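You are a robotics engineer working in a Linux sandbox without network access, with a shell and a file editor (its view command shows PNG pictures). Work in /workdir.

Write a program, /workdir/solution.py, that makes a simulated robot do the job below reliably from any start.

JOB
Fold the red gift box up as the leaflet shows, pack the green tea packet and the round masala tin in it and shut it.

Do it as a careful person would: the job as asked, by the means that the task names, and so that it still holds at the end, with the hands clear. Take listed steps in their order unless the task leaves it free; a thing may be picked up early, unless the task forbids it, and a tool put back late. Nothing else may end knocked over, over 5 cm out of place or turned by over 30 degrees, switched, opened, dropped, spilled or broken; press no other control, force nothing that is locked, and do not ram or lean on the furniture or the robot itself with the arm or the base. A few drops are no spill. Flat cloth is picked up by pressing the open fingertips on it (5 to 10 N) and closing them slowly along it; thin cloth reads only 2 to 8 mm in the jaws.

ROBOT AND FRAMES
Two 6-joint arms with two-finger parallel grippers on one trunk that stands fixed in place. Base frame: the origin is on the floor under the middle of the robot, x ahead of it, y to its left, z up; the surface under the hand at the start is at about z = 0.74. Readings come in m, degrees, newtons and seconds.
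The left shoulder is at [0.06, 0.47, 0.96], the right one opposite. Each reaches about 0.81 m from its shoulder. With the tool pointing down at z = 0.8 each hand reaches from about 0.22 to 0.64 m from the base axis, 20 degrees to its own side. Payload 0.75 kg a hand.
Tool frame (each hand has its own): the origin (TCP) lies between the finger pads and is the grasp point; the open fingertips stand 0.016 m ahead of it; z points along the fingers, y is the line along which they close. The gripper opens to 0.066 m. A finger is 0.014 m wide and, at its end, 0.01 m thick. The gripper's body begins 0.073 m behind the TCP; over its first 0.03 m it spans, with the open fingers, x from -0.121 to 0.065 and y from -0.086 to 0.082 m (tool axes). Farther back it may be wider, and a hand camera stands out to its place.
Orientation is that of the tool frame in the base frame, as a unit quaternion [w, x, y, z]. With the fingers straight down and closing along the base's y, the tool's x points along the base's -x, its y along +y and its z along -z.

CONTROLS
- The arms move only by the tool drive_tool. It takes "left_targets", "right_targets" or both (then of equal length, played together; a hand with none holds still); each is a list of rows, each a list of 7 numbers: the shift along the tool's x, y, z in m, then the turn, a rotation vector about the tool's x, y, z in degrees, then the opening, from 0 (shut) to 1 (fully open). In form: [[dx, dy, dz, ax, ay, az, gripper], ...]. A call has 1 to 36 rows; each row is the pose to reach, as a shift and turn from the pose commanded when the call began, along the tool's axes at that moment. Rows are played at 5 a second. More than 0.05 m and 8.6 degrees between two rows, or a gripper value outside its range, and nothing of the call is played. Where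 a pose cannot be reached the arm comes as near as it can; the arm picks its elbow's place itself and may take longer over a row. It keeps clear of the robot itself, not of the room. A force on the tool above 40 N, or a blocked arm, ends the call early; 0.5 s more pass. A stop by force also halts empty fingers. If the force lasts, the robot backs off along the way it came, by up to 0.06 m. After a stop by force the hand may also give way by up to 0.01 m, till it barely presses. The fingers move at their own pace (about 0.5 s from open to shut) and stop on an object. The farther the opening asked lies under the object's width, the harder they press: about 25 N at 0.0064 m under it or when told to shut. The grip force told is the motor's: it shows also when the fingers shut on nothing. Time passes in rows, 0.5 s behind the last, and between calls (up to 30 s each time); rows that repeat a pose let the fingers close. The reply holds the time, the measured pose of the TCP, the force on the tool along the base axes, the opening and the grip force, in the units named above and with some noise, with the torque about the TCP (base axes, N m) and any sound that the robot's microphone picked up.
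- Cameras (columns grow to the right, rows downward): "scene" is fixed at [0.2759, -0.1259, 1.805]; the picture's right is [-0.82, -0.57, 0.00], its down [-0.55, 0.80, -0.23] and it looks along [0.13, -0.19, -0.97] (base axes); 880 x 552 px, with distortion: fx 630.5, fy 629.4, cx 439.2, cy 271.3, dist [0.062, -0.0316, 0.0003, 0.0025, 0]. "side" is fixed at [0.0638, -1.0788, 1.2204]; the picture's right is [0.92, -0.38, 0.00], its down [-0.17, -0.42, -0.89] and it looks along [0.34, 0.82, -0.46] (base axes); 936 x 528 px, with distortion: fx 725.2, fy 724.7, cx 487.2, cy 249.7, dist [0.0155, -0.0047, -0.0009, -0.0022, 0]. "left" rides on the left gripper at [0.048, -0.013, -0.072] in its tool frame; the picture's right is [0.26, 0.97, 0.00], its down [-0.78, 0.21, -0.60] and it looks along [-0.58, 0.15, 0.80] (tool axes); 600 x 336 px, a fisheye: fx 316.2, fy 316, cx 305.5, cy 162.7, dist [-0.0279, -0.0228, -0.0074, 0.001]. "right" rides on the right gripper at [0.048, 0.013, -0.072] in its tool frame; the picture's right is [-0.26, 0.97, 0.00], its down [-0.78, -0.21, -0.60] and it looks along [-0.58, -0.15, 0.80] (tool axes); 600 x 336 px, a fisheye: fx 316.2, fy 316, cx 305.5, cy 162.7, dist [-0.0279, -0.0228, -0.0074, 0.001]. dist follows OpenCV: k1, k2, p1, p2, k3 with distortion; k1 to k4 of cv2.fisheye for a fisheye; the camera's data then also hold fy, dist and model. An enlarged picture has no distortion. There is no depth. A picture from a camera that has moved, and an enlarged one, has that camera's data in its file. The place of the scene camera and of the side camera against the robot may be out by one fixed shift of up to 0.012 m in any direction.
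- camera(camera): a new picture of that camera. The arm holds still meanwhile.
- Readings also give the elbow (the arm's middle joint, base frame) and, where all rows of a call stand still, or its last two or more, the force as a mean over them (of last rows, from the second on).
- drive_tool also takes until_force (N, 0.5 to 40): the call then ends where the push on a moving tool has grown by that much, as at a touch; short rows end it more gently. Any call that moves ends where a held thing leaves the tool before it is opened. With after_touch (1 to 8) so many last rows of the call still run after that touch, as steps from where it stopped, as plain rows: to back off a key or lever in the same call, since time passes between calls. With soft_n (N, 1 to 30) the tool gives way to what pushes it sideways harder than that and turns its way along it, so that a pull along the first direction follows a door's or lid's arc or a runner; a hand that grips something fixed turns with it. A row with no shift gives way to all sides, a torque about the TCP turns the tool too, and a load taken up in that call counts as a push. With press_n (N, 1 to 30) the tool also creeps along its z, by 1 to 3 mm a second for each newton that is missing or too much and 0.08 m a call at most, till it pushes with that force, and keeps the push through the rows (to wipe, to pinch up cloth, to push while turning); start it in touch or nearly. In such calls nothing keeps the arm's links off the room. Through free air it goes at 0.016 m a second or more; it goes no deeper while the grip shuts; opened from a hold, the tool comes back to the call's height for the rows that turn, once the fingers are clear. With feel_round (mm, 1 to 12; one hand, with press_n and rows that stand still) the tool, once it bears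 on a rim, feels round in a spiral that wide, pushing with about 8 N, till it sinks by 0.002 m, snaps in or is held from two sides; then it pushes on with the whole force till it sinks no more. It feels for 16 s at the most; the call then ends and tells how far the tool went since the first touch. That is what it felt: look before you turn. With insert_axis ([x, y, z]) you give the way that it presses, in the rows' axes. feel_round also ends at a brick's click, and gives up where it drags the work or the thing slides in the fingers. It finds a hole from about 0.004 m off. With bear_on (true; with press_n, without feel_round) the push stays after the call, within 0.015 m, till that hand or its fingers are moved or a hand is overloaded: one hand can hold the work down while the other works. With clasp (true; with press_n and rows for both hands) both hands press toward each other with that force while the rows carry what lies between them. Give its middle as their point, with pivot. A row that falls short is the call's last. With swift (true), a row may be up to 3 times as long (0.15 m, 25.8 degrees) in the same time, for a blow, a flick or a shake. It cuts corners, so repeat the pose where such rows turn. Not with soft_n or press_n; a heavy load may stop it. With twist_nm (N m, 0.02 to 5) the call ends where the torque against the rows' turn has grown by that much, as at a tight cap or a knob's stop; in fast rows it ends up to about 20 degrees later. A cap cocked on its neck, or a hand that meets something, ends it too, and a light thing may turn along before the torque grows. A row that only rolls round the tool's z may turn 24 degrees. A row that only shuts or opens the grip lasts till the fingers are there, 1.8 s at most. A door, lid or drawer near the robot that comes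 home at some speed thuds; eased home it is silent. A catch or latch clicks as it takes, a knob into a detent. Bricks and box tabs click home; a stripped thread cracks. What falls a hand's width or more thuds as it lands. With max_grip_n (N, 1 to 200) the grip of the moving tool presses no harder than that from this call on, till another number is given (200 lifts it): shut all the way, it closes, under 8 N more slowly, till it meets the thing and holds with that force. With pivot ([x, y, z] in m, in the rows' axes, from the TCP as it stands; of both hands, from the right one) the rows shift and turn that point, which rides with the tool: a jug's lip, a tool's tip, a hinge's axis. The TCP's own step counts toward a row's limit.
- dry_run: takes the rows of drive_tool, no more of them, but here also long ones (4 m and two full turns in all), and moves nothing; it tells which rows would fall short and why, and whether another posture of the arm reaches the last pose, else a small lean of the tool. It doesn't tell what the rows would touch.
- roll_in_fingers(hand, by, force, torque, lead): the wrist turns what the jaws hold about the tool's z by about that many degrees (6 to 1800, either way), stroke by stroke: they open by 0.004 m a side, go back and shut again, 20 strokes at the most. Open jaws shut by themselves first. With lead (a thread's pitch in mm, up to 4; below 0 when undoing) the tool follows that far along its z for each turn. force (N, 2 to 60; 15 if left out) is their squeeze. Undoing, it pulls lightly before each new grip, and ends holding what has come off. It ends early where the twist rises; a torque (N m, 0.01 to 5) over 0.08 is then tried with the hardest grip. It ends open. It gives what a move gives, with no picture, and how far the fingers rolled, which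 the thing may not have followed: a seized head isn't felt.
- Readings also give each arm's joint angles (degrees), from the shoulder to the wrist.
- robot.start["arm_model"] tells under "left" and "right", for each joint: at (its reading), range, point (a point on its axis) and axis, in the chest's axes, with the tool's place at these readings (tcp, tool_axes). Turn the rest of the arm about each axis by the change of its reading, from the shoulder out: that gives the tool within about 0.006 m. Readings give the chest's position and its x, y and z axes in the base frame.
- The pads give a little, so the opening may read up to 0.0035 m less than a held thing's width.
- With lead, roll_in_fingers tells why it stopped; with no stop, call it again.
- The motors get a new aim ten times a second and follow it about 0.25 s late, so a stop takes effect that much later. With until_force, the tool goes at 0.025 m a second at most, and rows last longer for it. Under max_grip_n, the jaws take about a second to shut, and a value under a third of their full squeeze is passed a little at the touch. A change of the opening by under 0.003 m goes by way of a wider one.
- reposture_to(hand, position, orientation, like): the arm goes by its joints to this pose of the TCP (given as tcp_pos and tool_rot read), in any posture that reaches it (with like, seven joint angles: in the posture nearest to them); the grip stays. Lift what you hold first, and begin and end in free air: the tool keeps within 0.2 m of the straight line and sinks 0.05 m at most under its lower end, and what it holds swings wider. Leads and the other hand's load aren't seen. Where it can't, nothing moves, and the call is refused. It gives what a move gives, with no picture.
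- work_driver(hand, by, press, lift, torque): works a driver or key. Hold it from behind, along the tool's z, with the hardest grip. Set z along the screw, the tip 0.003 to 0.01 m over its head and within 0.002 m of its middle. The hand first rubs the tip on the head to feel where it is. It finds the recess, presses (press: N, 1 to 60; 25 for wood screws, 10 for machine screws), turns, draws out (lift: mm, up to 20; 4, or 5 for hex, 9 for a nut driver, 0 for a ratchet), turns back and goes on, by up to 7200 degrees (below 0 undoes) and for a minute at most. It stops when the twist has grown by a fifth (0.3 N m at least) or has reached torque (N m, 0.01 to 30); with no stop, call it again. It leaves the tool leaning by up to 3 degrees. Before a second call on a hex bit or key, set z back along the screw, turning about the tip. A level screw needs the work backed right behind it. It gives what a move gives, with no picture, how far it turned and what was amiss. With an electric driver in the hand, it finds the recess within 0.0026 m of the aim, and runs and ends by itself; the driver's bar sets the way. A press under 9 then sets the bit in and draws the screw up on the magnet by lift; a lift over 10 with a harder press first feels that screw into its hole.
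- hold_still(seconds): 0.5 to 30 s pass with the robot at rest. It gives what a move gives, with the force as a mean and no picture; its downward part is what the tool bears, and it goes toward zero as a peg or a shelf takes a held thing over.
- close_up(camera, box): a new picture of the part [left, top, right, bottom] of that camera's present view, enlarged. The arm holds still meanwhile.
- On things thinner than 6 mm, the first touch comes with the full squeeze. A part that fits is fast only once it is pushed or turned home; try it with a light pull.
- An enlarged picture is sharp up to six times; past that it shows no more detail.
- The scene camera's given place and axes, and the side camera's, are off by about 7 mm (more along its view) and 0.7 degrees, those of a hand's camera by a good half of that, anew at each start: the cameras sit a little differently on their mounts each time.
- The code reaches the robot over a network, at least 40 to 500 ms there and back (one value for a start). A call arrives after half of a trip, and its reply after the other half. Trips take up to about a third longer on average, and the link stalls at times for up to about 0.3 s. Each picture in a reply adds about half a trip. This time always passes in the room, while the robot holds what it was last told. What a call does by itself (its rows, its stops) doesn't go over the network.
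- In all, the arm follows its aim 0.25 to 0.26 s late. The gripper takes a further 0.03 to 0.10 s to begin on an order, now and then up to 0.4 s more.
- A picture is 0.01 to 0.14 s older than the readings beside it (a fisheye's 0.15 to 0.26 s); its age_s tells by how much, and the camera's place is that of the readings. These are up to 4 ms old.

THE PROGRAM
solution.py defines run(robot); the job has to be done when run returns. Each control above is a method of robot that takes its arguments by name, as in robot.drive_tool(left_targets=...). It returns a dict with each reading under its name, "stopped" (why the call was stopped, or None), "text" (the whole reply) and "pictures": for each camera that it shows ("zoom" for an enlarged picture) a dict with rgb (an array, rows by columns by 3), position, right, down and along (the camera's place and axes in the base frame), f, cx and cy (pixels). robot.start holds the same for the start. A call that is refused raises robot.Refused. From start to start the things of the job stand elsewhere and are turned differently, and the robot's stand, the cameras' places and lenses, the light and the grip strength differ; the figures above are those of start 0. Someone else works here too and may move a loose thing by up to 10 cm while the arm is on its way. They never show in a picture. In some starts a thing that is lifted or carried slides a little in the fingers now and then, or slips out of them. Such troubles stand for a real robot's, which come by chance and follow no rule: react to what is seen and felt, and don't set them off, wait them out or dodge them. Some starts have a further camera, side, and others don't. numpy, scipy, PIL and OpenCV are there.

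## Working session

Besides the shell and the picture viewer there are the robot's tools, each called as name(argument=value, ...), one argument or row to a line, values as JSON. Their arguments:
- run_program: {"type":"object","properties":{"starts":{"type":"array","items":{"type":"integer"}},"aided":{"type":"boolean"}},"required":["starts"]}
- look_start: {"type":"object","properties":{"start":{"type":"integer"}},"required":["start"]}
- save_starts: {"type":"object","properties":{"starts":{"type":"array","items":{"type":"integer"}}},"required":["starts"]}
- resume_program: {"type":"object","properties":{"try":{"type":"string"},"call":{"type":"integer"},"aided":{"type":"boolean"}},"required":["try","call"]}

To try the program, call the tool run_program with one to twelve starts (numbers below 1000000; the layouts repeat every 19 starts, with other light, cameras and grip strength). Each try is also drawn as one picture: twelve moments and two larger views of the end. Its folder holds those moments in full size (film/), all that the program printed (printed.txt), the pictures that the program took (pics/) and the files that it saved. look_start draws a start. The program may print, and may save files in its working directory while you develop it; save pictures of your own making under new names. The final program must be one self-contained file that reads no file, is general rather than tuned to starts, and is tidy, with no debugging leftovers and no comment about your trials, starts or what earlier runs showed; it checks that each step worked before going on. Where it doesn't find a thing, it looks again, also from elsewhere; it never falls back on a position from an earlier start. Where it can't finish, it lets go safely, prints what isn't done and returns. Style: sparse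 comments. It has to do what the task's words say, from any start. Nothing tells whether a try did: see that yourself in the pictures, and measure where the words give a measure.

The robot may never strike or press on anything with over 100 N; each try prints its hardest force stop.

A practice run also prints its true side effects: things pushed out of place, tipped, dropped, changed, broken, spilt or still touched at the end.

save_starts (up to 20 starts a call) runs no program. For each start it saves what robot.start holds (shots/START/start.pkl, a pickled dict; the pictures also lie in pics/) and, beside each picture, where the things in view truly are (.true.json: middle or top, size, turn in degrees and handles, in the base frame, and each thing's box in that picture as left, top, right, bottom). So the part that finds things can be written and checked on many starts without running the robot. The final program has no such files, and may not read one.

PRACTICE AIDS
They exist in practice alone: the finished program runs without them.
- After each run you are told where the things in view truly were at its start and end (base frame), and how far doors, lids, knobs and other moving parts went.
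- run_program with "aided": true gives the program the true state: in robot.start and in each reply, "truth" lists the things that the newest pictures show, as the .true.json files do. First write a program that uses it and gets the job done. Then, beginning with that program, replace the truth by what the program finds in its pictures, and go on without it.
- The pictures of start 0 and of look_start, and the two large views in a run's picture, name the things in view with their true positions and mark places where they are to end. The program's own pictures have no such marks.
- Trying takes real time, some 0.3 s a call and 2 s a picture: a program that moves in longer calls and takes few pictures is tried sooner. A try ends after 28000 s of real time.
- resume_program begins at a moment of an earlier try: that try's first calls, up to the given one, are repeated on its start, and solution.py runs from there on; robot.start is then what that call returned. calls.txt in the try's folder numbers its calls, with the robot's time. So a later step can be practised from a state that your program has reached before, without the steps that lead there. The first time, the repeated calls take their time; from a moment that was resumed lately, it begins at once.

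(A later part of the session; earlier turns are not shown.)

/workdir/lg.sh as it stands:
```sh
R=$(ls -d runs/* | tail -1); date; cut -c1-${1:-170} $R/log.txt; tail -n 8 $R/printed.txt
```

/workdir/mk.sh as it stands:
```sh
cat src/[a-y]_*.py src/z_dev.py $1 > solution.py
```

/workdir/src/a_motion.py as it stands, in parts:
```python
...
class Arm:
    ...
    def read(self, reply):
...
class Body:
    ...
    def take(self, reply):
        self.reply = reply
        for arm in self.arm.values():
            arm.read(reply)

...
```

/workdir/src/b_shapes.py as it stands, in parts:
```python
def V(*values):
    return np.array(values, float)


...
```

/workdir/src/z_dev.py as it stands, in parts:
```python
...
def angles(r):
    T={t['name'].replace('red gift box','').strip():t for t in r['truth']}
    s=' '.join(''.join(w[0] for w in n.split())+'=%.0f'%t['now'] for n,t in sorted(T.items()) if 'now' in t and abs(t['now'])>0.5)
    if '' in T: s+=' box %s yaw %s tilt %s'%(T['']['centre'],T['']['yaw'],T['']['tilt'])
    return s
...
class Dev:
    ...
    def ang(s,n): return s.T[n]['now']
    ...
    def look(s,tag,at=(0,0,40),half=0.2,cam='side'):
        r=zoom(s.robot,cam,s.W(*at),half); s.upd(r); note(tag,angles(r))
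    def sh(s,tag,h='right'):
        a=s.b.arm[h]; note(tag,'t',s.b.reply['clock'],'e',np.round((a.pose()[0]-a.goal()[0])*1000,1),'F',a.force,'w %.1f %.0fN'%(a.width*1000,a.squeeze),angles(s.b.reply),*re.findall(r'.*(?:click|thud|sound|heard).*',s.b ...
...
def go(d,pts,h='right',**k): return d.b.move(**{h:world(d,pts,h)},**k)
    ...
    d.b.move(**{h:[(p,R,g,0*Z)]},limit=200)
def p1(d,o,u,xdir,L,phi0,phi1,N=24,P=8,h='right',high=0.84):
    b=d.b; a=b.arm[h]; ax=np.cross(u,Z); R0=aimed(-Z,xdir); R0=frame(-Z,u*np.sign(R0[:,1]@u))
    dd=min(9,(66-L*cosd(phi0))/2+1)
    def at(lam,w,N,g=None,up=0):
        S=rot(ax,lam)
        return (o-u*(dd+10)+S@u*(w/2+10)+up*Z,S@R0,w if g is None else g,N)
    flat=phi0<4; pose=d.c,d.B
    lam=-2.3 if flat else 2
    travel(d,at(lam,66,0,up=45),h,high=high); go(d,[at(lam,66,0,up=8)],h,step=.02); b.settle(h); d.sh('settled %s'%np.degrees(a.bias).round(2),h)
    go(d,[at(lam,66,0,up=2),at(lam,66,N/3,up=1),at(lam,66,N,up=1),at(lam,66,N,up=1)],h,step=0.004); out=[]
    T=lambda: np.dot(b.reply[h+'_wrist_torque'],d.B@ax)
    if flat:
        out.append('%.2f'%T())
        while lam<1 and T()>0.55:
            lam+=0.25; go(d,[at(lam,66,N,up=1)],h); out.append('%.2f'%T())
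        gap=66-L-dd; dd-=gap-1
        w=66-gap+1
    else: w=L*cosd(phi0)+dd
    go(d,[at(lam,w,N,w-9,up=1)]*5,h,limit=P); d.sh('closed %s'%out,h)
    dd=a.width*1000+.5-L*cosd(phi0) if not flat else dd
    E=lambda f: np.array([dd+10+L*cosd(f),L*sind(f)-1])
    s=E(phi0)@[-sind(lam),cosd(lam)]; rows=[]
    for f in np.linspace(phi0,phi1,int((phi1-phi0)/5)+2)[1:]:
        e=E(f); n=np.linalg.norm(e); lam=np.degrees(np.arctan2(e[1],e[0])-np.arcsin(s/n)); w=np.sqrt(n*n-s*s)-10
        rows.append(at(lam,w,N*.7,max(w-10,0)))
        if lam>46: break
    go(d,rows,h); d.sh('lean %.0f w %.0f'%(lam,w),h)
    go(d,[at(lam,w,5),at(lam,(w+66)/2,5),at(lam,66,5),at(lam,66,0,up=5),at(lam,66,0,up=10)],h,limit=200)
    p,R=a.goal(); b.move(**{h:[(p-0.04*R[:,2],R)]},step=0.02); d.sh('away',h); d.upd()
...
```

```bash
cd /workdir && sh lg.sh 200; grep -n close_up $(ls -d runs/* | tail -1)/calls.txt | tail -2
```

```text
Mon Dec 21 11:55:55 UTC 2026
0 lfe=-1 rbe=84 rfe=-1 rlw=1 rwt=1 box [0.361, -0.141, 0.747] yaw -103.0 tilt 0
behind t 203.4 e [1.7 0.5 0.6] F [ 0.8 -0.2  2.6] w 0.3 26N fw=80 lfe=-1 rbe=84 rfe=-1 rwt=1 box [0.361, -0.14, 0.747] yaw -103.0 tilt 0
20 t 205.1 e [-1.9 -0.8  0. ] F [-5.3 -3.   0.1] w 0.3 26N fw=90 lfe=-3 rbe=84 rfe=10 rwt=1 box [0.361, -0.14, 0.748] yaw -103.0 tilt 0
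55 t 206.6 e [-2.6 -0.7 -1.2] F [-4.5 -4.   1.9] w 0.3 26N fw=91 lfe=-3 low=1 rbe=84 rfe=39 rwt=1 box [0.364, -0.14, 0.748] yaw -102.0 tilt 1
90 t 208.1 e [-1.4 -1.1 -1.1] F [-5.2 -5.6  1.3] w 0.3 26N fw=90 lfe=-3 low=1 rbe=84 rfe=85 rwt=1 box [0.365, -0.14, 0.748] yaw -102.0 tilt 1
120 t 209.4 e [ 0.2 -2.4 -0.3] F [-3.6 -5.1  1.2] w 0.3 26N bw=69 fw=89 lfe=-2 rbe=84 rfe=120 rwt=1 box [0.365, -0.14, 0.748] yaw -102.0 tilt 1
150 t 210.9 e [ 0.4 -1.9 -0.2] F [-2.8 -5.2  1.7] w 0.3 26N bw=69 fw=79 lfe=-2 rbe=84 rfe=149 rwt=1 box [0.365, -0.14, 0.747] yaw -102.0 tilt 0
held t 217.6 e [ 0.9 -0.6  0.1] F [-2.2 -3.5  1.5] w 0.3 26N bw=69 fw=78 lfe=-2 rbe=84 rfe=149 rwt=1 box [0.365, -0.14, 0.747] yaw -102.0 tilt 0
free t 220.3 e [ 0.4 -1.  -1.1] F [-0.8 -0.3 -3.5] w 0.3 26N lfe=-2 rbe=84 rfe=88 rlw=1 rwt=1 box [0.365, -0.14, 0.747] yaw -102.0 tilt 0
ears lfe=-2 rbe=84 rfe=88 rlw=1 rwt=1 box [0.365, -0.14, 0.747] yaw -102.0 tilt 0
settled [ 0.18 -0.08  0.25 -0.37 -0.08  0.48] t 227.2 e [-1.5 -0.3 -0.1] F [-0.7 -0.2 -4.2] w 66.0 0N lfe=-1 llw=1 rbe=84 rfe=88 rwt=1 box [0.365, -0.14, 0.747] yaw -102.0 tilt 0
closed ['1.15', '0.91', '0.94', '0.76', '0.02'] t 234.7 e [0.3 1.6 0.6] F [ 5.1  5.3 11.5] w 60.1 9N lfe=-1 llw=1 rbe=84 rfe=88 rwt=1 box [0.365, -0.14, 0.747] yaw -102.0 tilt 0
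lean 21 w 58 t 237.2 e [ 0.  -1.4 -0.7] F [-5.4 -7.6 22.4] w 58.8 8N lfe=-1 llw=1 rbe=84 rfe=88 riw=14 rwt=11 box [0.365, -0.14, 0.747] yaw -102.0 tilt 0
away t 240.1 e [-1.  -1.7 -0.1] F [ 0.1 -0.4 -3.4] w 65.9 0N lfe=-1 rbe=84 rfe=88 riw=-1 rlw=1 rwt=1 box [0.365, -0.14, 0.747] yaw -102.0 tilt 0
settled [ 0.06 -0.03 -0.05  0.33  0.02 -0.48] t 245.6 e [-0.1 -0.1  0.1] F [ 0.3  0.1 -3.5] w 65.9 0N lfe=-1 llw=1 rbe=84 rfe=88 riw=-1 rwt=1 box [0.365, -0.14, 0.747] yaw -102.0 tilt 0
closed ['0.99', '0.94', '0.97', '0.60', '0.60', '-0.35'] t 253.5 e [0.4 2.  0.5] F [ 2.1  4.2 10.6] w 60.9 5N lfe=-1 llw=1 rbe=84 rfe=88 riw=-1 rwt=1 box [0.365, -0.14, 0.747] yaw -102.0 tilt 0
lean 49 w 53 t 256.8 e [ 0.8  6.9 -5.1] F [-6.5 -7.1 22.5] w 40.9 0N lfe=-1 llw=1 rbe=123 rfe=124 riw=9 rlw=1 rwt=1 box [0.365, -0.14, 0.747] yaw -102.0 tilt 0
away t 259.6 e [-0.7  1.2  0. ] F [-4.2 -5.6  2.3] w 66.1 0N lfe=-1 rbe=85 rfe=88 riw=9 rlw=1 rwt=1 box [0.365, -0.14, 0.747] yaw -102.0 tilt 0
lifted lfe=-1 rbe=84 rfe=88 riw=9 rlw=1 rwt=1 box [0.365, -0.14, 0.747] yaw -102.0 tilt 0
137:137 220.8 s close_up
168:168 259.8 s close_up
```

```bash
cd /workdir
python3 - <<'EOF'
s=open('/workdir/src/z_dev.py').read()
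s=s.replace("N=24,P=8,h='right',high=0.84):","N=24,P=8,h='right',high=0.84,hold=0,most=46):")
s=s.replace("if lam>46: break","if lam>most: break")
s=s.replace("    go(d,[at(lam,w,5),","    if hold: b.take(d.robot.hold_still(seconds=hold)); d.sh('held',h)\n    go(d,[at(lam,w,5),")
s=s.replace("""    s=' '.join(''.join(w[0] for w in n.split())+'=%.0f'%t['now'] for n,t in sorted(T.items()) if 'now' in t and abs(t['now'])>0.5)""","""    s=' '.join(''.join(w[0] for w in n.split())+'=%.0f'%t['now'] for n,t in sorted(T.items()) if 'now' in t and abs(t['now'])>2)""")
open('/workdir/src/z_dev.py','w').write(s)
EOF
cat > e21.py <<'EOF'
def run(robot):
    d=Dev(robot,('right',)); b=d.b; a=d.r
    d.look('0',(0,0,60),.3,cam='scene')
    n='right inner wall'
    for phi1 in (32,50):
        p1(d,V(148.7,0,2),X,Y,56.6,d.ang(n)+d.ang('right wall top'),phi1,N=24 if d.ang(n)<4 else 14,high=.7,hold=8,most=24)
        d.look('lifted',(120,0,40),.2)
EOF
sh mk.sh e21.py
```

```text
(no output)
```

resume_program(
  try="029_start16",
  call=137,
  aided=true,
)

```text
start 16: the program ran to its end; ended at 274 s after 34 calls; force stops 0; side effects: tea mailer left side is still touched; picture: runs/030_start16/film.png
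truly, at the start (base frame, m): red gift box middle [0.384, -0.132, 0.747], turned -90.0 degrees; green tea packet middle [0.448, 0.246, 0.754], turned 20.0 degrees; red gift box inside top [0.388, -0.132, 0.748], turned -90.0 degrees; round masala tin middle [0.346, 0.259, 0.754], turned 31.0 degrees; red gift box front wall middle [0.299, -0.132, 0.747], turned to 0.0 degrees (shut 90.0, open 0.0); red gift box right front ear middle [0.301, -0.24, 0.747], turned to -0.0 degrees (shut 90.0, open 0.0); red gift box left front ear middle [0.301, -0.024, 0.747], turned to -0.0 degrees (shut 90.0, open 0.0); red gift box left inner wall middle [0.384, 0.045, 0.747], turned to -0.0 degrees (shut 90.0, open 0.0); red gift box right outer wall middle [0.384, -0.247, 0.747], turned to 0.0 degrees (shut 90.0, open 0.0); red gift box left outer wall middle [0.384, -0.017, 0.747], turned to 0.0 degrees (shut 90.0, open 0.0); grey work board middle [0.457, -0.132, 0.743], turned -90.0 degrees; red gift box back wall middle [0.469, -0.132, 0.747], turned to -0.0 degrees (shut 90.0, open 0.0); red gift box left wall top middle [0.384, 0.014, 0.747], turned to -0.0 degrees (shut 90.0, open 0.0); red gift box right wall top middle [0.384, -0.278, 0.747], turned to -0.0 degrees (shut 90.0, open 0.0); red gift box right back ear middle [0.467, -0.24, 0.747], turned to 0.0 degrees (shut 90.0, open 0.0); red gift box left back ear middle [0.467, -0.024, 0.747], turned to 0.0 degrees (shut 90.0, open 0.0)
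truly, at the end (base frame, m): red gift box middle [0.366, -0.139, 0.747], turned -102.0 degrees; green tea packet middle [0.448, 0.246, 0.754], turned 19.0 degrees; red gift box inside top [0.37, -0.14, 0.748], turned -102.0 degrees; round masala tin middle [0.346, 0.259, 0.754], turned 31.0 degrees; red gift box left outer wall middle [0.39, -0.026, 0.747], turned to -0.0 degrees (shut 90.0, open 0.0); red gift box left wall top middle [0.396, 0.004, 0.747], turned to 0.5 degrees (shut 90.0, open 0.0); red gift box left inner wall middle [0.402, 0.035, 0.747], turned to 0.0 degrees (shut 90.0, open 0.0); red gift box left back ear middle [0.453, -0.046, 0.773], turned to 0.2 degrees (shut 90.0, open 0.0); red gift box left front ear middle [0.325, -0.02, 0.773], turned to -1.4 degrees (shut 90.0, open 0.0); red gift box right wall top middle [0.337, -0.282, 0.747], turned to 0.6 degrees (shut 90.0, open 0.0); red gift box right inner wall middle [0.331, -0.312, 0.752], turned to 9.4 degrees (shut 90.0, open 0.0); red gift box right outer wall middle [0.343, -0.251, 0.747], turned to -0.0 degrees (shut 90.0, open 0.0); red gift box right back ear middle [0.391, -0.232, 0.781], turned to 83.9 degrees (shut 90.0, open 0.0); red gift box right front ear middle [0.309, -0.213, 0.781], turned to 87.1 degrees (shut 90.0, open 0.0); red gift box right lid wing middle [0.441, -0.256, 0.854], turned to 0.8 degrees (shut 90.0, open 0.0); grey work board middle [0.458, -0.131, 0.743], turned -90.0 degrees
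truly, parts that move: red gift box front wall turns from 90 (shut) to 0 (open) degrees: 0 at the start, 0 to 90.7 on the way, 77.6 at the end; red gift box right front ear turns from 90 (shut) to 0 (open) degrees: -0 at the start, -0.6 to 148.9 on the way, 87.1 at the end; red gift box left front ear turns from 90 (shut) to 0 (open) degrees: -0 at the start, -3.4 to -0 on the way, -1.4 at the end; red gift box left inner wall turns from 90 (shut) to 0 (open) degrees: -0 at the start, -0 to -0 on the way, 0 at the end; red gift box right outer wall turns from 90 (shut) to 0 (open) degrees: 0 at the start, -0.2 to 0.5 on the way, -0 at the end; red gift box left outer wall turns from 90 (shut) to 0 (open) degrees: 0 at the start, 0 to 0.8 on the way, -0 at the end; red gift box back wall turns from 90 (shut) to 0 (open) degrees: -0 at the start, -0 to 69 on the way, 69 at the end; red gift box left wall top turns from 90 (shut) to 0 (open) degrees: -0 at the start, -0 to 0.5 on the way, 0.5 at the end
```

```bash
cd /workdir && sh lg.sh 200; grep -n close_up $(ls -d runs/* | tail -1)/calls.txt | tail -2
```

```text
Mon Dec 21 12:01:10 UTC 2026
0 rbe=84 rfe=87 box [0.365, -0.14, 0.747] yaw -102.0 tilt 0
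settled [ 0.06  0.   -0.05  0.01 -0.08 -0.22] t 228.4 e [ 0.2 -0.7 -0.6] F [-3.9 -2.5  0.9] w 66.3 0N rbe=84 rfe=87 box [0.365, -0.14, 0.747] yaw -102.0 tilt 0
closed ['1.12', '1.05', '1.10', '0.74', '0.27'] t 235.7 e [0.7 0.8 0.6] F [ 0.7  2.6 12.5] w 59.4 6N rbe=84 rfe=87 box [0.365, -0.14, 0.747] yaw -102.0 tilt 0
lean 24 w 58 t 237.8 e [ 0.5 -2.  -0.7] F [-6.8 -9.8 24.3] w 57.5 5N rbe=84 rfe=87 riw=17 rwt=12 box [0.365, -0.14, 0.747] yaw -102.0 tilt 0
held t 246.4 e [ 1.8 -1.7 -0.8] F [-5.2 -9.2 23.6] w 57.4 9N rbe=84 rfe=87 riw=19 rwt=9 box [0.366, -0.139, 0.747] yaw -102.0 tilt 0
away t 249.2 e [-0.4  0.8  0.3] F [ 0.3 -0.9 -3.5] w 66.1 0N rbe=84 rfe=87 riw=5 box [0.366, -0.139, 0.747] yaw -102.0 tilt 0
lifted rbe=84 rfe=87 riw=5 box [0.366, -0.139, 0.747] yaw -102.0 tilt 0
settled [ 0.13  0.09 -0.14 -0.21 -0.02  0.23] t 256.2 e [ 0.5 -0.4  0.4] F [-4.1 -2.5  2. ] w 66.1 0N rbe=84 rfe=87 riw=5 box [0.366, -0.139, 0.747] yaw -102.0 tilt 0
closed [] t 259.6 e [ 1.6 -0.1 -0. ] F [-0.5 -2.7 16.3] w 63.8 9N rbe=84 rfe=87 riw=6 box [0.366, -0.139, 0.747] yaw -102.0 tilt 0
lean 24 w 62 t 262.0 e [ 1.7 -2.2  0.2] F [-4.2 -6.7 15.6] w 61.9 7N rbe=85 rfe=87 riw=24 rwt=11 box [0.366, -0.139, 0.747] yaw -102.0 tilt 0
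held t 270.7 e [ 2.4 -1.8  0.3] F [-2.6 -7.  14.2] w 61.5 6N rbe=85 rfe=87 riw=25 rwt=10 box [0.366, -0.139, 0.747] yaw -102.0 tilt 0
away t 273.5 e [-0.3  1.   0.7] F [-0.7  0.2 -3.7] w 66.1 0N rbe=84 rfe=87 riw=9 box [0.366, -0.139, 0.747] yaw -102.0 tilt 0
lifted rbe=84 rfe=87 riw=9 box [0.366, -0.139, 0.747] yaw -102.0 tilt 0
158:158 249.7 s close_up
171:171 273.7 s close_up
```

```bash
cd /workdir && ls
```

```text
an1.py
an2.py
an3.py
an4.py
e1.py
e10.py
e11.py
e12.py
e13.py
e14.py
e15.py
e16.py
e17.py
e18.py
e19.py
e2.py
e20.py
e21.py
e3.py
e4.py
e5.py
e6.py
e7.py
e8.py
e9.py
fits.pkl
kin.py
lg.sh
lib0.py
loc.py
log.txt
mk.sh
montage.py
pics
rect.py
runs
shots
solution.py
src
start0
t1.py
t2.py
t3.py
t4.py
t5.py
v
vis.py
```

```bash
cd /workdir && cat src/a_motion.py && cat src/b_shapes.py
```

```text
import re

import cv2
import numpy as np
from scipy.ndimage import map_coordinates
from scipy.optimize import least_squares
from scipy.spatial.transform import Rotation as Rot

X, Y, Z = np.eye(3)
DOWN = np.diag([-1.0, 1.0, -1.0])
HANDS = ("left", "right")
JOINTS = [0, 1, 3, 4, 5, 6]
TIP = 0.016
OPEN = 0.066
CROOK = np.arctan2(0.0596, 0.3)
STIFF = np.array([50.0, 280.0, 240.0, 30.0, 40.0, 12.0])
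PLAY = np.radians([0.3, 0.23, 0.3, 0.19, 0.15, 0.28])
LOADED_PLAY = np.radians([0, 0.055, 0.03, 0, 0, 0])
SAG = np.radians([0, 0.13, 0.13, 0.67, 0.33, 0])


class Trouble(Exception):
    pass


def unit(v):
    v = np.asarray(v, float)
    return v / np.linalg.norm(v)


def spin(axis, angle):
    x, y, z = axis
    K = np.array([[0, -z, y], [z, 0, -x], [-y, x, 0]])
    return np.eye(3) + np.sin(angle) * K + (1 - np.cos(angle)) * K @ K


def rot(axis, degrees):
    return spin(unit(axis), np.radians(degrees))


def exp(v):
    n = np.linalg.norm(v)
    return spin(np.asarray(v) / n, n) if n > 1e-12 else np.eye(3)


def log(R):
    v = np.array([R[2, 1] - R[1, 2], R[0, 2] - R[2, 0], R[1, 0] - R[0, 1]]) / 2
    s, c = np.linalg.norm(v), (np.trace(R) - 1) / 2
    if c < -0.9:
        return Rot.from_matrix(R).as_rotvec()
    return v * (np.arctan2(s, c) / s) if s > 1e-12 else v


def frame(z, y):
    z = unit(z)
    y = unit(np.asarray(y, float) - z * (np.asarray(y, float) @ z))
    return np.c_[np.cross(y, z), y, z]


def about(axis, angle):
    c, s = np.cos(angle), np.sin(angle)
    i, j = (axis + 1) % 3, (axis + 2) % 3
    R = np.zeros(np.shape(angle) + (3, 3))
    R[..., axis, axis], R[..., i, i], R[..., j, j], R[..., j, i], R[..., i, j] = 1, c, c, s, -s
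    return R


def wrap(angle):
    return (angle + np.pi) % (2 * np.pi) - np.pi


class Arm:
    """Kinematics of one arm. Poses are those of the point between the fingertips."""

    def __init__(self, start, hand):
        m = start["arm_model"][hand]
        self.hand = hand
        P = np.array(m["point"])[JOINTS] @ np.array(start["chest axes"]) + start["chest position"]
        self.shoulder = P[1]
        self.upper, self.fore = np.linalg.norm(P[2] - P[1]), np.linalg.norm(P[4] - P[2])
        self.reach = np.linalg.norm(np.array(m["tcp"]) - m["point"][5]) + TIP
        self.sign = np.where([1, 0, 0, 1, 0, 1], np.sign(m["axis"][0][2]), 1)
        self.limits = np.radians(m["range"])[JOINTS] + np.radians([1.0, -1.0])
        self.offset = np.zeros(6)
        self.bias = np.zeros(6)
        self.read(start)
        self.sync()
        self.grip = self.width

    def links(self, q):
        R, p, P, A = np.eye(3), self.shoulder, [], []
        bones = (0 * Z, self.upper * (np.sin(CROOK) * X + np.cos(CROOK) * Z), self.fore * Z, 0 * Z, 0 * Z, self.reach * Z)
        for axis, angle, bone in zip((2, 1, 1, 2, 1, 2), q, bones):
            R = R @ about(axis, angle)
            P.append(p)
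            A.append(R[:, axis])
            p = p + R @ bone
        return p, R, np.array(P), np.array(A)

    def fk(self, q):
        return self.links(q)[:2]

    def ik(self, p, R, flip=False):
        """Joint angles for any number of poses, and how far each lies inside the arm's range (radians)."""
        w = p - self.reach * R[..., 2] - self.shoulder
        r, a, b = np.hypot(w[..., 0], w[..., 1]), self.upper, self.fore
        c = (r * r + w[..., 2] ** 2 - a * a - b * b) / (2 * a * b)
        bend = np.arccos(np.clip(c, -1, 1))
        yaw = np.arctan2(w[..., 1], w[..., 0])
        lift = np.arctan2(r, w[..., 2]) - np.arctan2(b * np.sin(bend), a + b * np.cos(bend))
        M = about(1, -lift - bend) @ about(2, -yaw) @ R
        s = np.where(flip, -1, 1)
        q = np.stack([yaw, lift - CROOK, bend + CROOK, np.arctan2(s * M[..., 1, 2], s * M[..., 0, 2]),
                      s * np.arccos(np.clip(M[..., 2, 2], -1, 1)), np.arctan2(s * M[..., 2, 1], -s * M[..., 2, 0])], -1)
        room = np.minimum(q - self.limits[:, 0], self.limits[:, 1] - q).min(-1)
        return q, np.minimum(room, (0.97 - c) * 2)

    def nearest(self, p, R, q):
        both, room = self.ik(np.array([p, p]), np.array([R, R]), np.array([False, True]))
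        k = np.abs(both - q).sum(1).argmin()
        return both[k], room[k]

    def read(self, reply):
        h = self.hand
        w, x, y, z = reply[h + "_tool_rot"]
        R = Rot.from_quat([x, y, z, w]).as_matrix()
        self.told = (np.array(reply[h + "_tcp_pos"]) + TIP * R[:, 2], R)
        q = np.radians(reply[h + "_joint angles"])[JOINTS] * self.sign
        fine = self.nearest(*self.told, q)[0]
        self.q = fine if np.abs(fine - q).max() < 0.02 else q
        self.width = reply[h + "_grip_width"]
        self.squeeze = reply[h + "_grip_force"]
        self.force = np.array(reply[h + "_ft_force"])

    def sync(self, cmd=None):
        self.cmd = cmd or self.told
        self.aim = self.q + self.offset
        self.way = np.zeros(6)
        self.push = np.zeros(3)

    def pose(self):
        return self.fk(self.q + self.offset)

    def goal(self):
        return self.fk(self.aim)

    def plan(self, points, step, turn):
        """Joint rows along straight lines through (place, orientation, opening, push) points."""
        (p0, R0), g0, f0, q, rows = self.goal(), self.grip, self.push, self.aim, []
        for point in points:
            p, R, g, f = (*point, None, None, None)[:4]
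            f = f0 if f is None else np.asarray(f, float)
            p = p0 if p is None else np.asarray(p, float)
            R = R0 if R is None else R
            g = g0 if g is None else g
            r = log(R0.T @ R)
            n = int(np.ceil(max(np.linalg.norm(p - p0) / step, np.degrees(np.linalg.norm(r)) / turn, 1) - 1e-3))
            for t in np.arange(1, n + 1) / n:
                last, (q, room) = q, self.nearest(p0 + (p - p0) * t, R0 @ exp(r * t), q)
                if room < -0.01 or np.abs(q - last).max() > 1:
                    raise Trouble("the %s hand can't reach %s" % (self.hand, np.round(p0 + (p - p0) * t, 3)))
                rows.append((q, g0 + (g - g0) * t, f0 + (f - f0) * t))
            p0, R0, g0, f0 = p, R, g, f
        return rows

    def lead(self, q):
        """The command that brings the joints to q against their friction."""
        self.way = np.clip(self.way + (q - self.aim) / np.radians(0.04), -1, 1)
        self.aim = q
        p, R, P, axes = self.links(q)
        give = np.cross(axes, p - P) @ self.push / STIFF
        masses = (((P[1] + P[2]) / 2, 2), (P[2] + 0.55 * (P[4] - P[2]), 4), (P[4] + R @ [-0.012, 0, 0.075], 6))
        load = sum(-9.81 * np.cross(axes, c - P)[:, 2] * (np.arange(6) < n) for c, n in masses)
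        return self.fk(q - self.offset + self.bias + (PLAY + LOADED_PLAY * np.abs(load)) * self.way - SAG * load + give)


class Body:
    def __init__(self, robot):
        self.robot = robot
        self.arm = {h: Arm(robot.start, h) for h in HANDS}
        self.reply = robot.start

    def move(self, step=0.035, turn=6.5, limit=None, **points):
        return self.play({h: self.arm[h].plan(p, step, turn) for h, p in points.items()}, limit)

    def play(self, rows, limit=None):
        n, i = max(map(len, rows.values())), 0
        while i < n:
            args, last = {h + "_targets": [] for h in rows}, {}
            base = {h: self.arm[h].cmd for h in rows}
            for _ in range(min(36, n - i)):
                wide = False
                for h in rows:
                    arm, (p0, R0) = self.arm[h], base[h]
                    q, arm.grip, arm.push = rows[h][min(i, len(rows[h]) - 1)]
                    p, R = arm.cmd = arm.lead(q)
                    shift = R0.T @ (p - TIP * R[:, 2] - p0 + TIP * R0[:, 2])
                    angle = np.degrees(log(R0.T @ R))
                    wide |= np.linalg.norm(angle) > 150
                    args[h + "_targets"].append([*map(float, shift), *map(float, angle), float(np.clip(arm.grip / OPEN, 0, 1))])
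                i += 1
                if wide:
                    break
            if limit:
                args["max_grip_n"] = limit
            self.take(self.robot.drive_tool(**args))
            text = self.reply["text"]
            short = [h for h in rows if h + " hand out of reach" in text]
            if self.reply["stopped"] or short:
                note("  HALT", self.reply["stopped"], re.findall(r".* out of reach.*", text))
                for h in rows if self.reply["stopped"] else short:
                    self.arm[h].sync()
                return False
        return True

    def repose(self, hand, q):
        arm = self.arm[hand]
        p, R = arm.fk(q - arm.offset)
        x, y, z, w = Rot.from_matrix(R).as_quat()
        like = np.insert(np.degrees((q - arm.offset) * arm.sign), 2, 0)
        self.take(self.robot.reposture_to(hand=hand, position=(p - TIP * R[:, 2]).tolist(), orientation=[w, x, y, z], like=like.tolist()))
        arm.sync((p, R))
        arm.aim = q

    def take(self, reply):
        self.reply = reply
        for arm in self.arm.values():
            arm.read(reply)

    def settle(self, *hands, tol=0.0008, tries=3):
        """Work the last millimetres off; only for hands that are in free air."""
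        for _ in range(tries):
            rows = {}
            for h in hands:
                arm = self.arm[h]
                (p, R), (a, A) = arm.pose(), arm.goal()
                if np.linalg.norm(p - a) < tol and np.linalg.norm(log(R @ A.T)) < tol / 0.15:
                    continue
                e = arm.aim - arm.q - arm.offset
                big = np.abs(e) > np.radians(0.03)
                onward = big & (e * arm.way > 0) & (np.abs(arm.way) > 0.9)
                arm.bias = np.clip(arm.bias + np.where(onward, e, 0), -0.03, 0.03)
                arm.way = np.where(big, np.sign(e), arm.way)
                rows[h] = [(arm.aim, arm.grip, arm.push)]
            if not rows:
                break
            self.play(rows)


def V(*values):
    return np.array(values, float)


def sind(degrees):
    return np.sin(np.radians(degrees))


def cosd(degrees):
    return np.cos(np.radians(degrees))


def aimed(z, x):
    z = unit(z)
    return frame(z, np.cross(z, x))


def both_halves(half):
    return half + [(-x, y) for x, y in reversed(half) if x]


def blank():
    """Panels of the blank in mm, x to the right and y toward the lid: parent, a point of the crease, way out, outline."""
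    ear = [(83.3, 58), (132, 58), (135.2, 62), (135.2, 96), (111, 110.5), (83.3, 112)]
    wing = [(77.7, 116), (86, 117), (95, 121.5), (102, 127), (116.7, 143.5), (127.5, 162), (127.5, 200.5), (77.7, 219.5)]
    panels = {
        "base": (None, (0, 0), (0, 0), both_halves([(86, -56), (86, 56)])),
        "front": ("base", (0, -56), (0, -1), both_halves([(0, -103.5), (5, -105), (8.7, -108.5), (10, -113.5), (83.3, -113.5), (83.3, -56)])),
        "back": ("base", (0, 56), (0, 1), both_halves([(83.3, 56), (83.3, 114)])),
        "lid": ("back", (0, 114), (0, 1), both_halves([(77.7, 114), (77.7, 223)])),
        "tuck": ("lid", (0, 223), (0, 1), both_halves([(73.5, 223), (73.5, 255), (72, 263), (67.5, 270), (60, 274.3), (52, 275.5)])),
    }
    for s in (1, -1):
        for name, parent, at, outline in (
            ("front ear", "front", 83.3, [(x, -y) for x, y in ear]),
            ("back ear", "back", 83.3, ear),
            ("wing", "lid", 77.7, wing),
            ("outer", "base", 86, [(86, -56), (143.9, -56), (143.9, 56), (86, 56)]),
            ("rim", ("outer", s), 143.9, [(143.9, -53.5), (148.7, -53.5), (148.7, 53.5), (143.9, 53.5)]),
            ("inner", ("rim", s), 148.7, [(148.7, -53.3), (205.3, -50.5), (205.3, 50.5), (148.7, 53.3)]),
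        ):
            panels[name, s] = (parent, (s * at, 0), (s, 0), [(s * x, y) for x, y in outline])
    return panels


PANELS = blank()


def unfold(angles):
    """For each panel the turn and shift that take it from the flat blank to its place."""
    placed = {}
    for name, (parent, at, out, _) in PANELS.items():
        R, t = placed.get(parent, (np.eye(3), np.zeros(3)))
        S = rot(np.cross(V(*out, 0), Z), angles[name]) if angles.get(name) else np.eye(3)
        placed[name] = R @ S, t + R @ (V(*at, 1) - S @ V(*at, 1))
    return placed


def strew(outline, gap):
    outline = np.array(outline, np.float32)
    rim = [a + (b - a) * t for a, b in zip(outline, np.roll(outline, -1, 0)) for t in np.arange(0, 1, gap / np.linalg.norm(b - a))]
    low, high = outline.min(0), outline.max(0)
    grid = [(x, y) for x in np.arange(low[0], high[0], 1.5 * gap) for y in np.arange(low[1], high[1], 1.5 * gap)]
    return np.insert(np.array(rim + [g for g in grid if cv2.pointPolygonTest(outline, g, True) > gap / 2]), 2, 1, 1)


DOTS = {name: strew(panel[3], 8) for name, panel in PANELS.items()}


def gripper(opening):
    """The gripper as blocks in mm (low corner, high corner), from the point between the fingertips."""
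    h = opening / 2
    return V([(-7, h, -32), (7, h + 10, 0)], [(-7, -h - 10, -32), (7, -h, 0)],
             [(-19, h, -89), (15, h + 23, -32)], [(-19, -h - 23, -89), (15, -h, -32)],
             [(-22, -86, -119), (22, 86, -89)], [(22, -25, -110), (65, 25, -80)],
             [(-121, -25, -135), (-22, 25, -89)], [(-45, -40, -240), (40, 40, -119)])


def gap_to(blocks, points):
    d = np.maximum(blocks[:, None, 0] - points, points - blocks[:, None, 1])
    return np.linalg.norm(np.maximum(d, 0), axis=-1) + np.minimum(d.max(-1), 0)


def corners(blocks):
    return np.array([[b[i, 0], b[j, 1], b[k, 2]] for b in blocks for i in (0, 1) for j in (0, 1) for k in (0, 1)])
```

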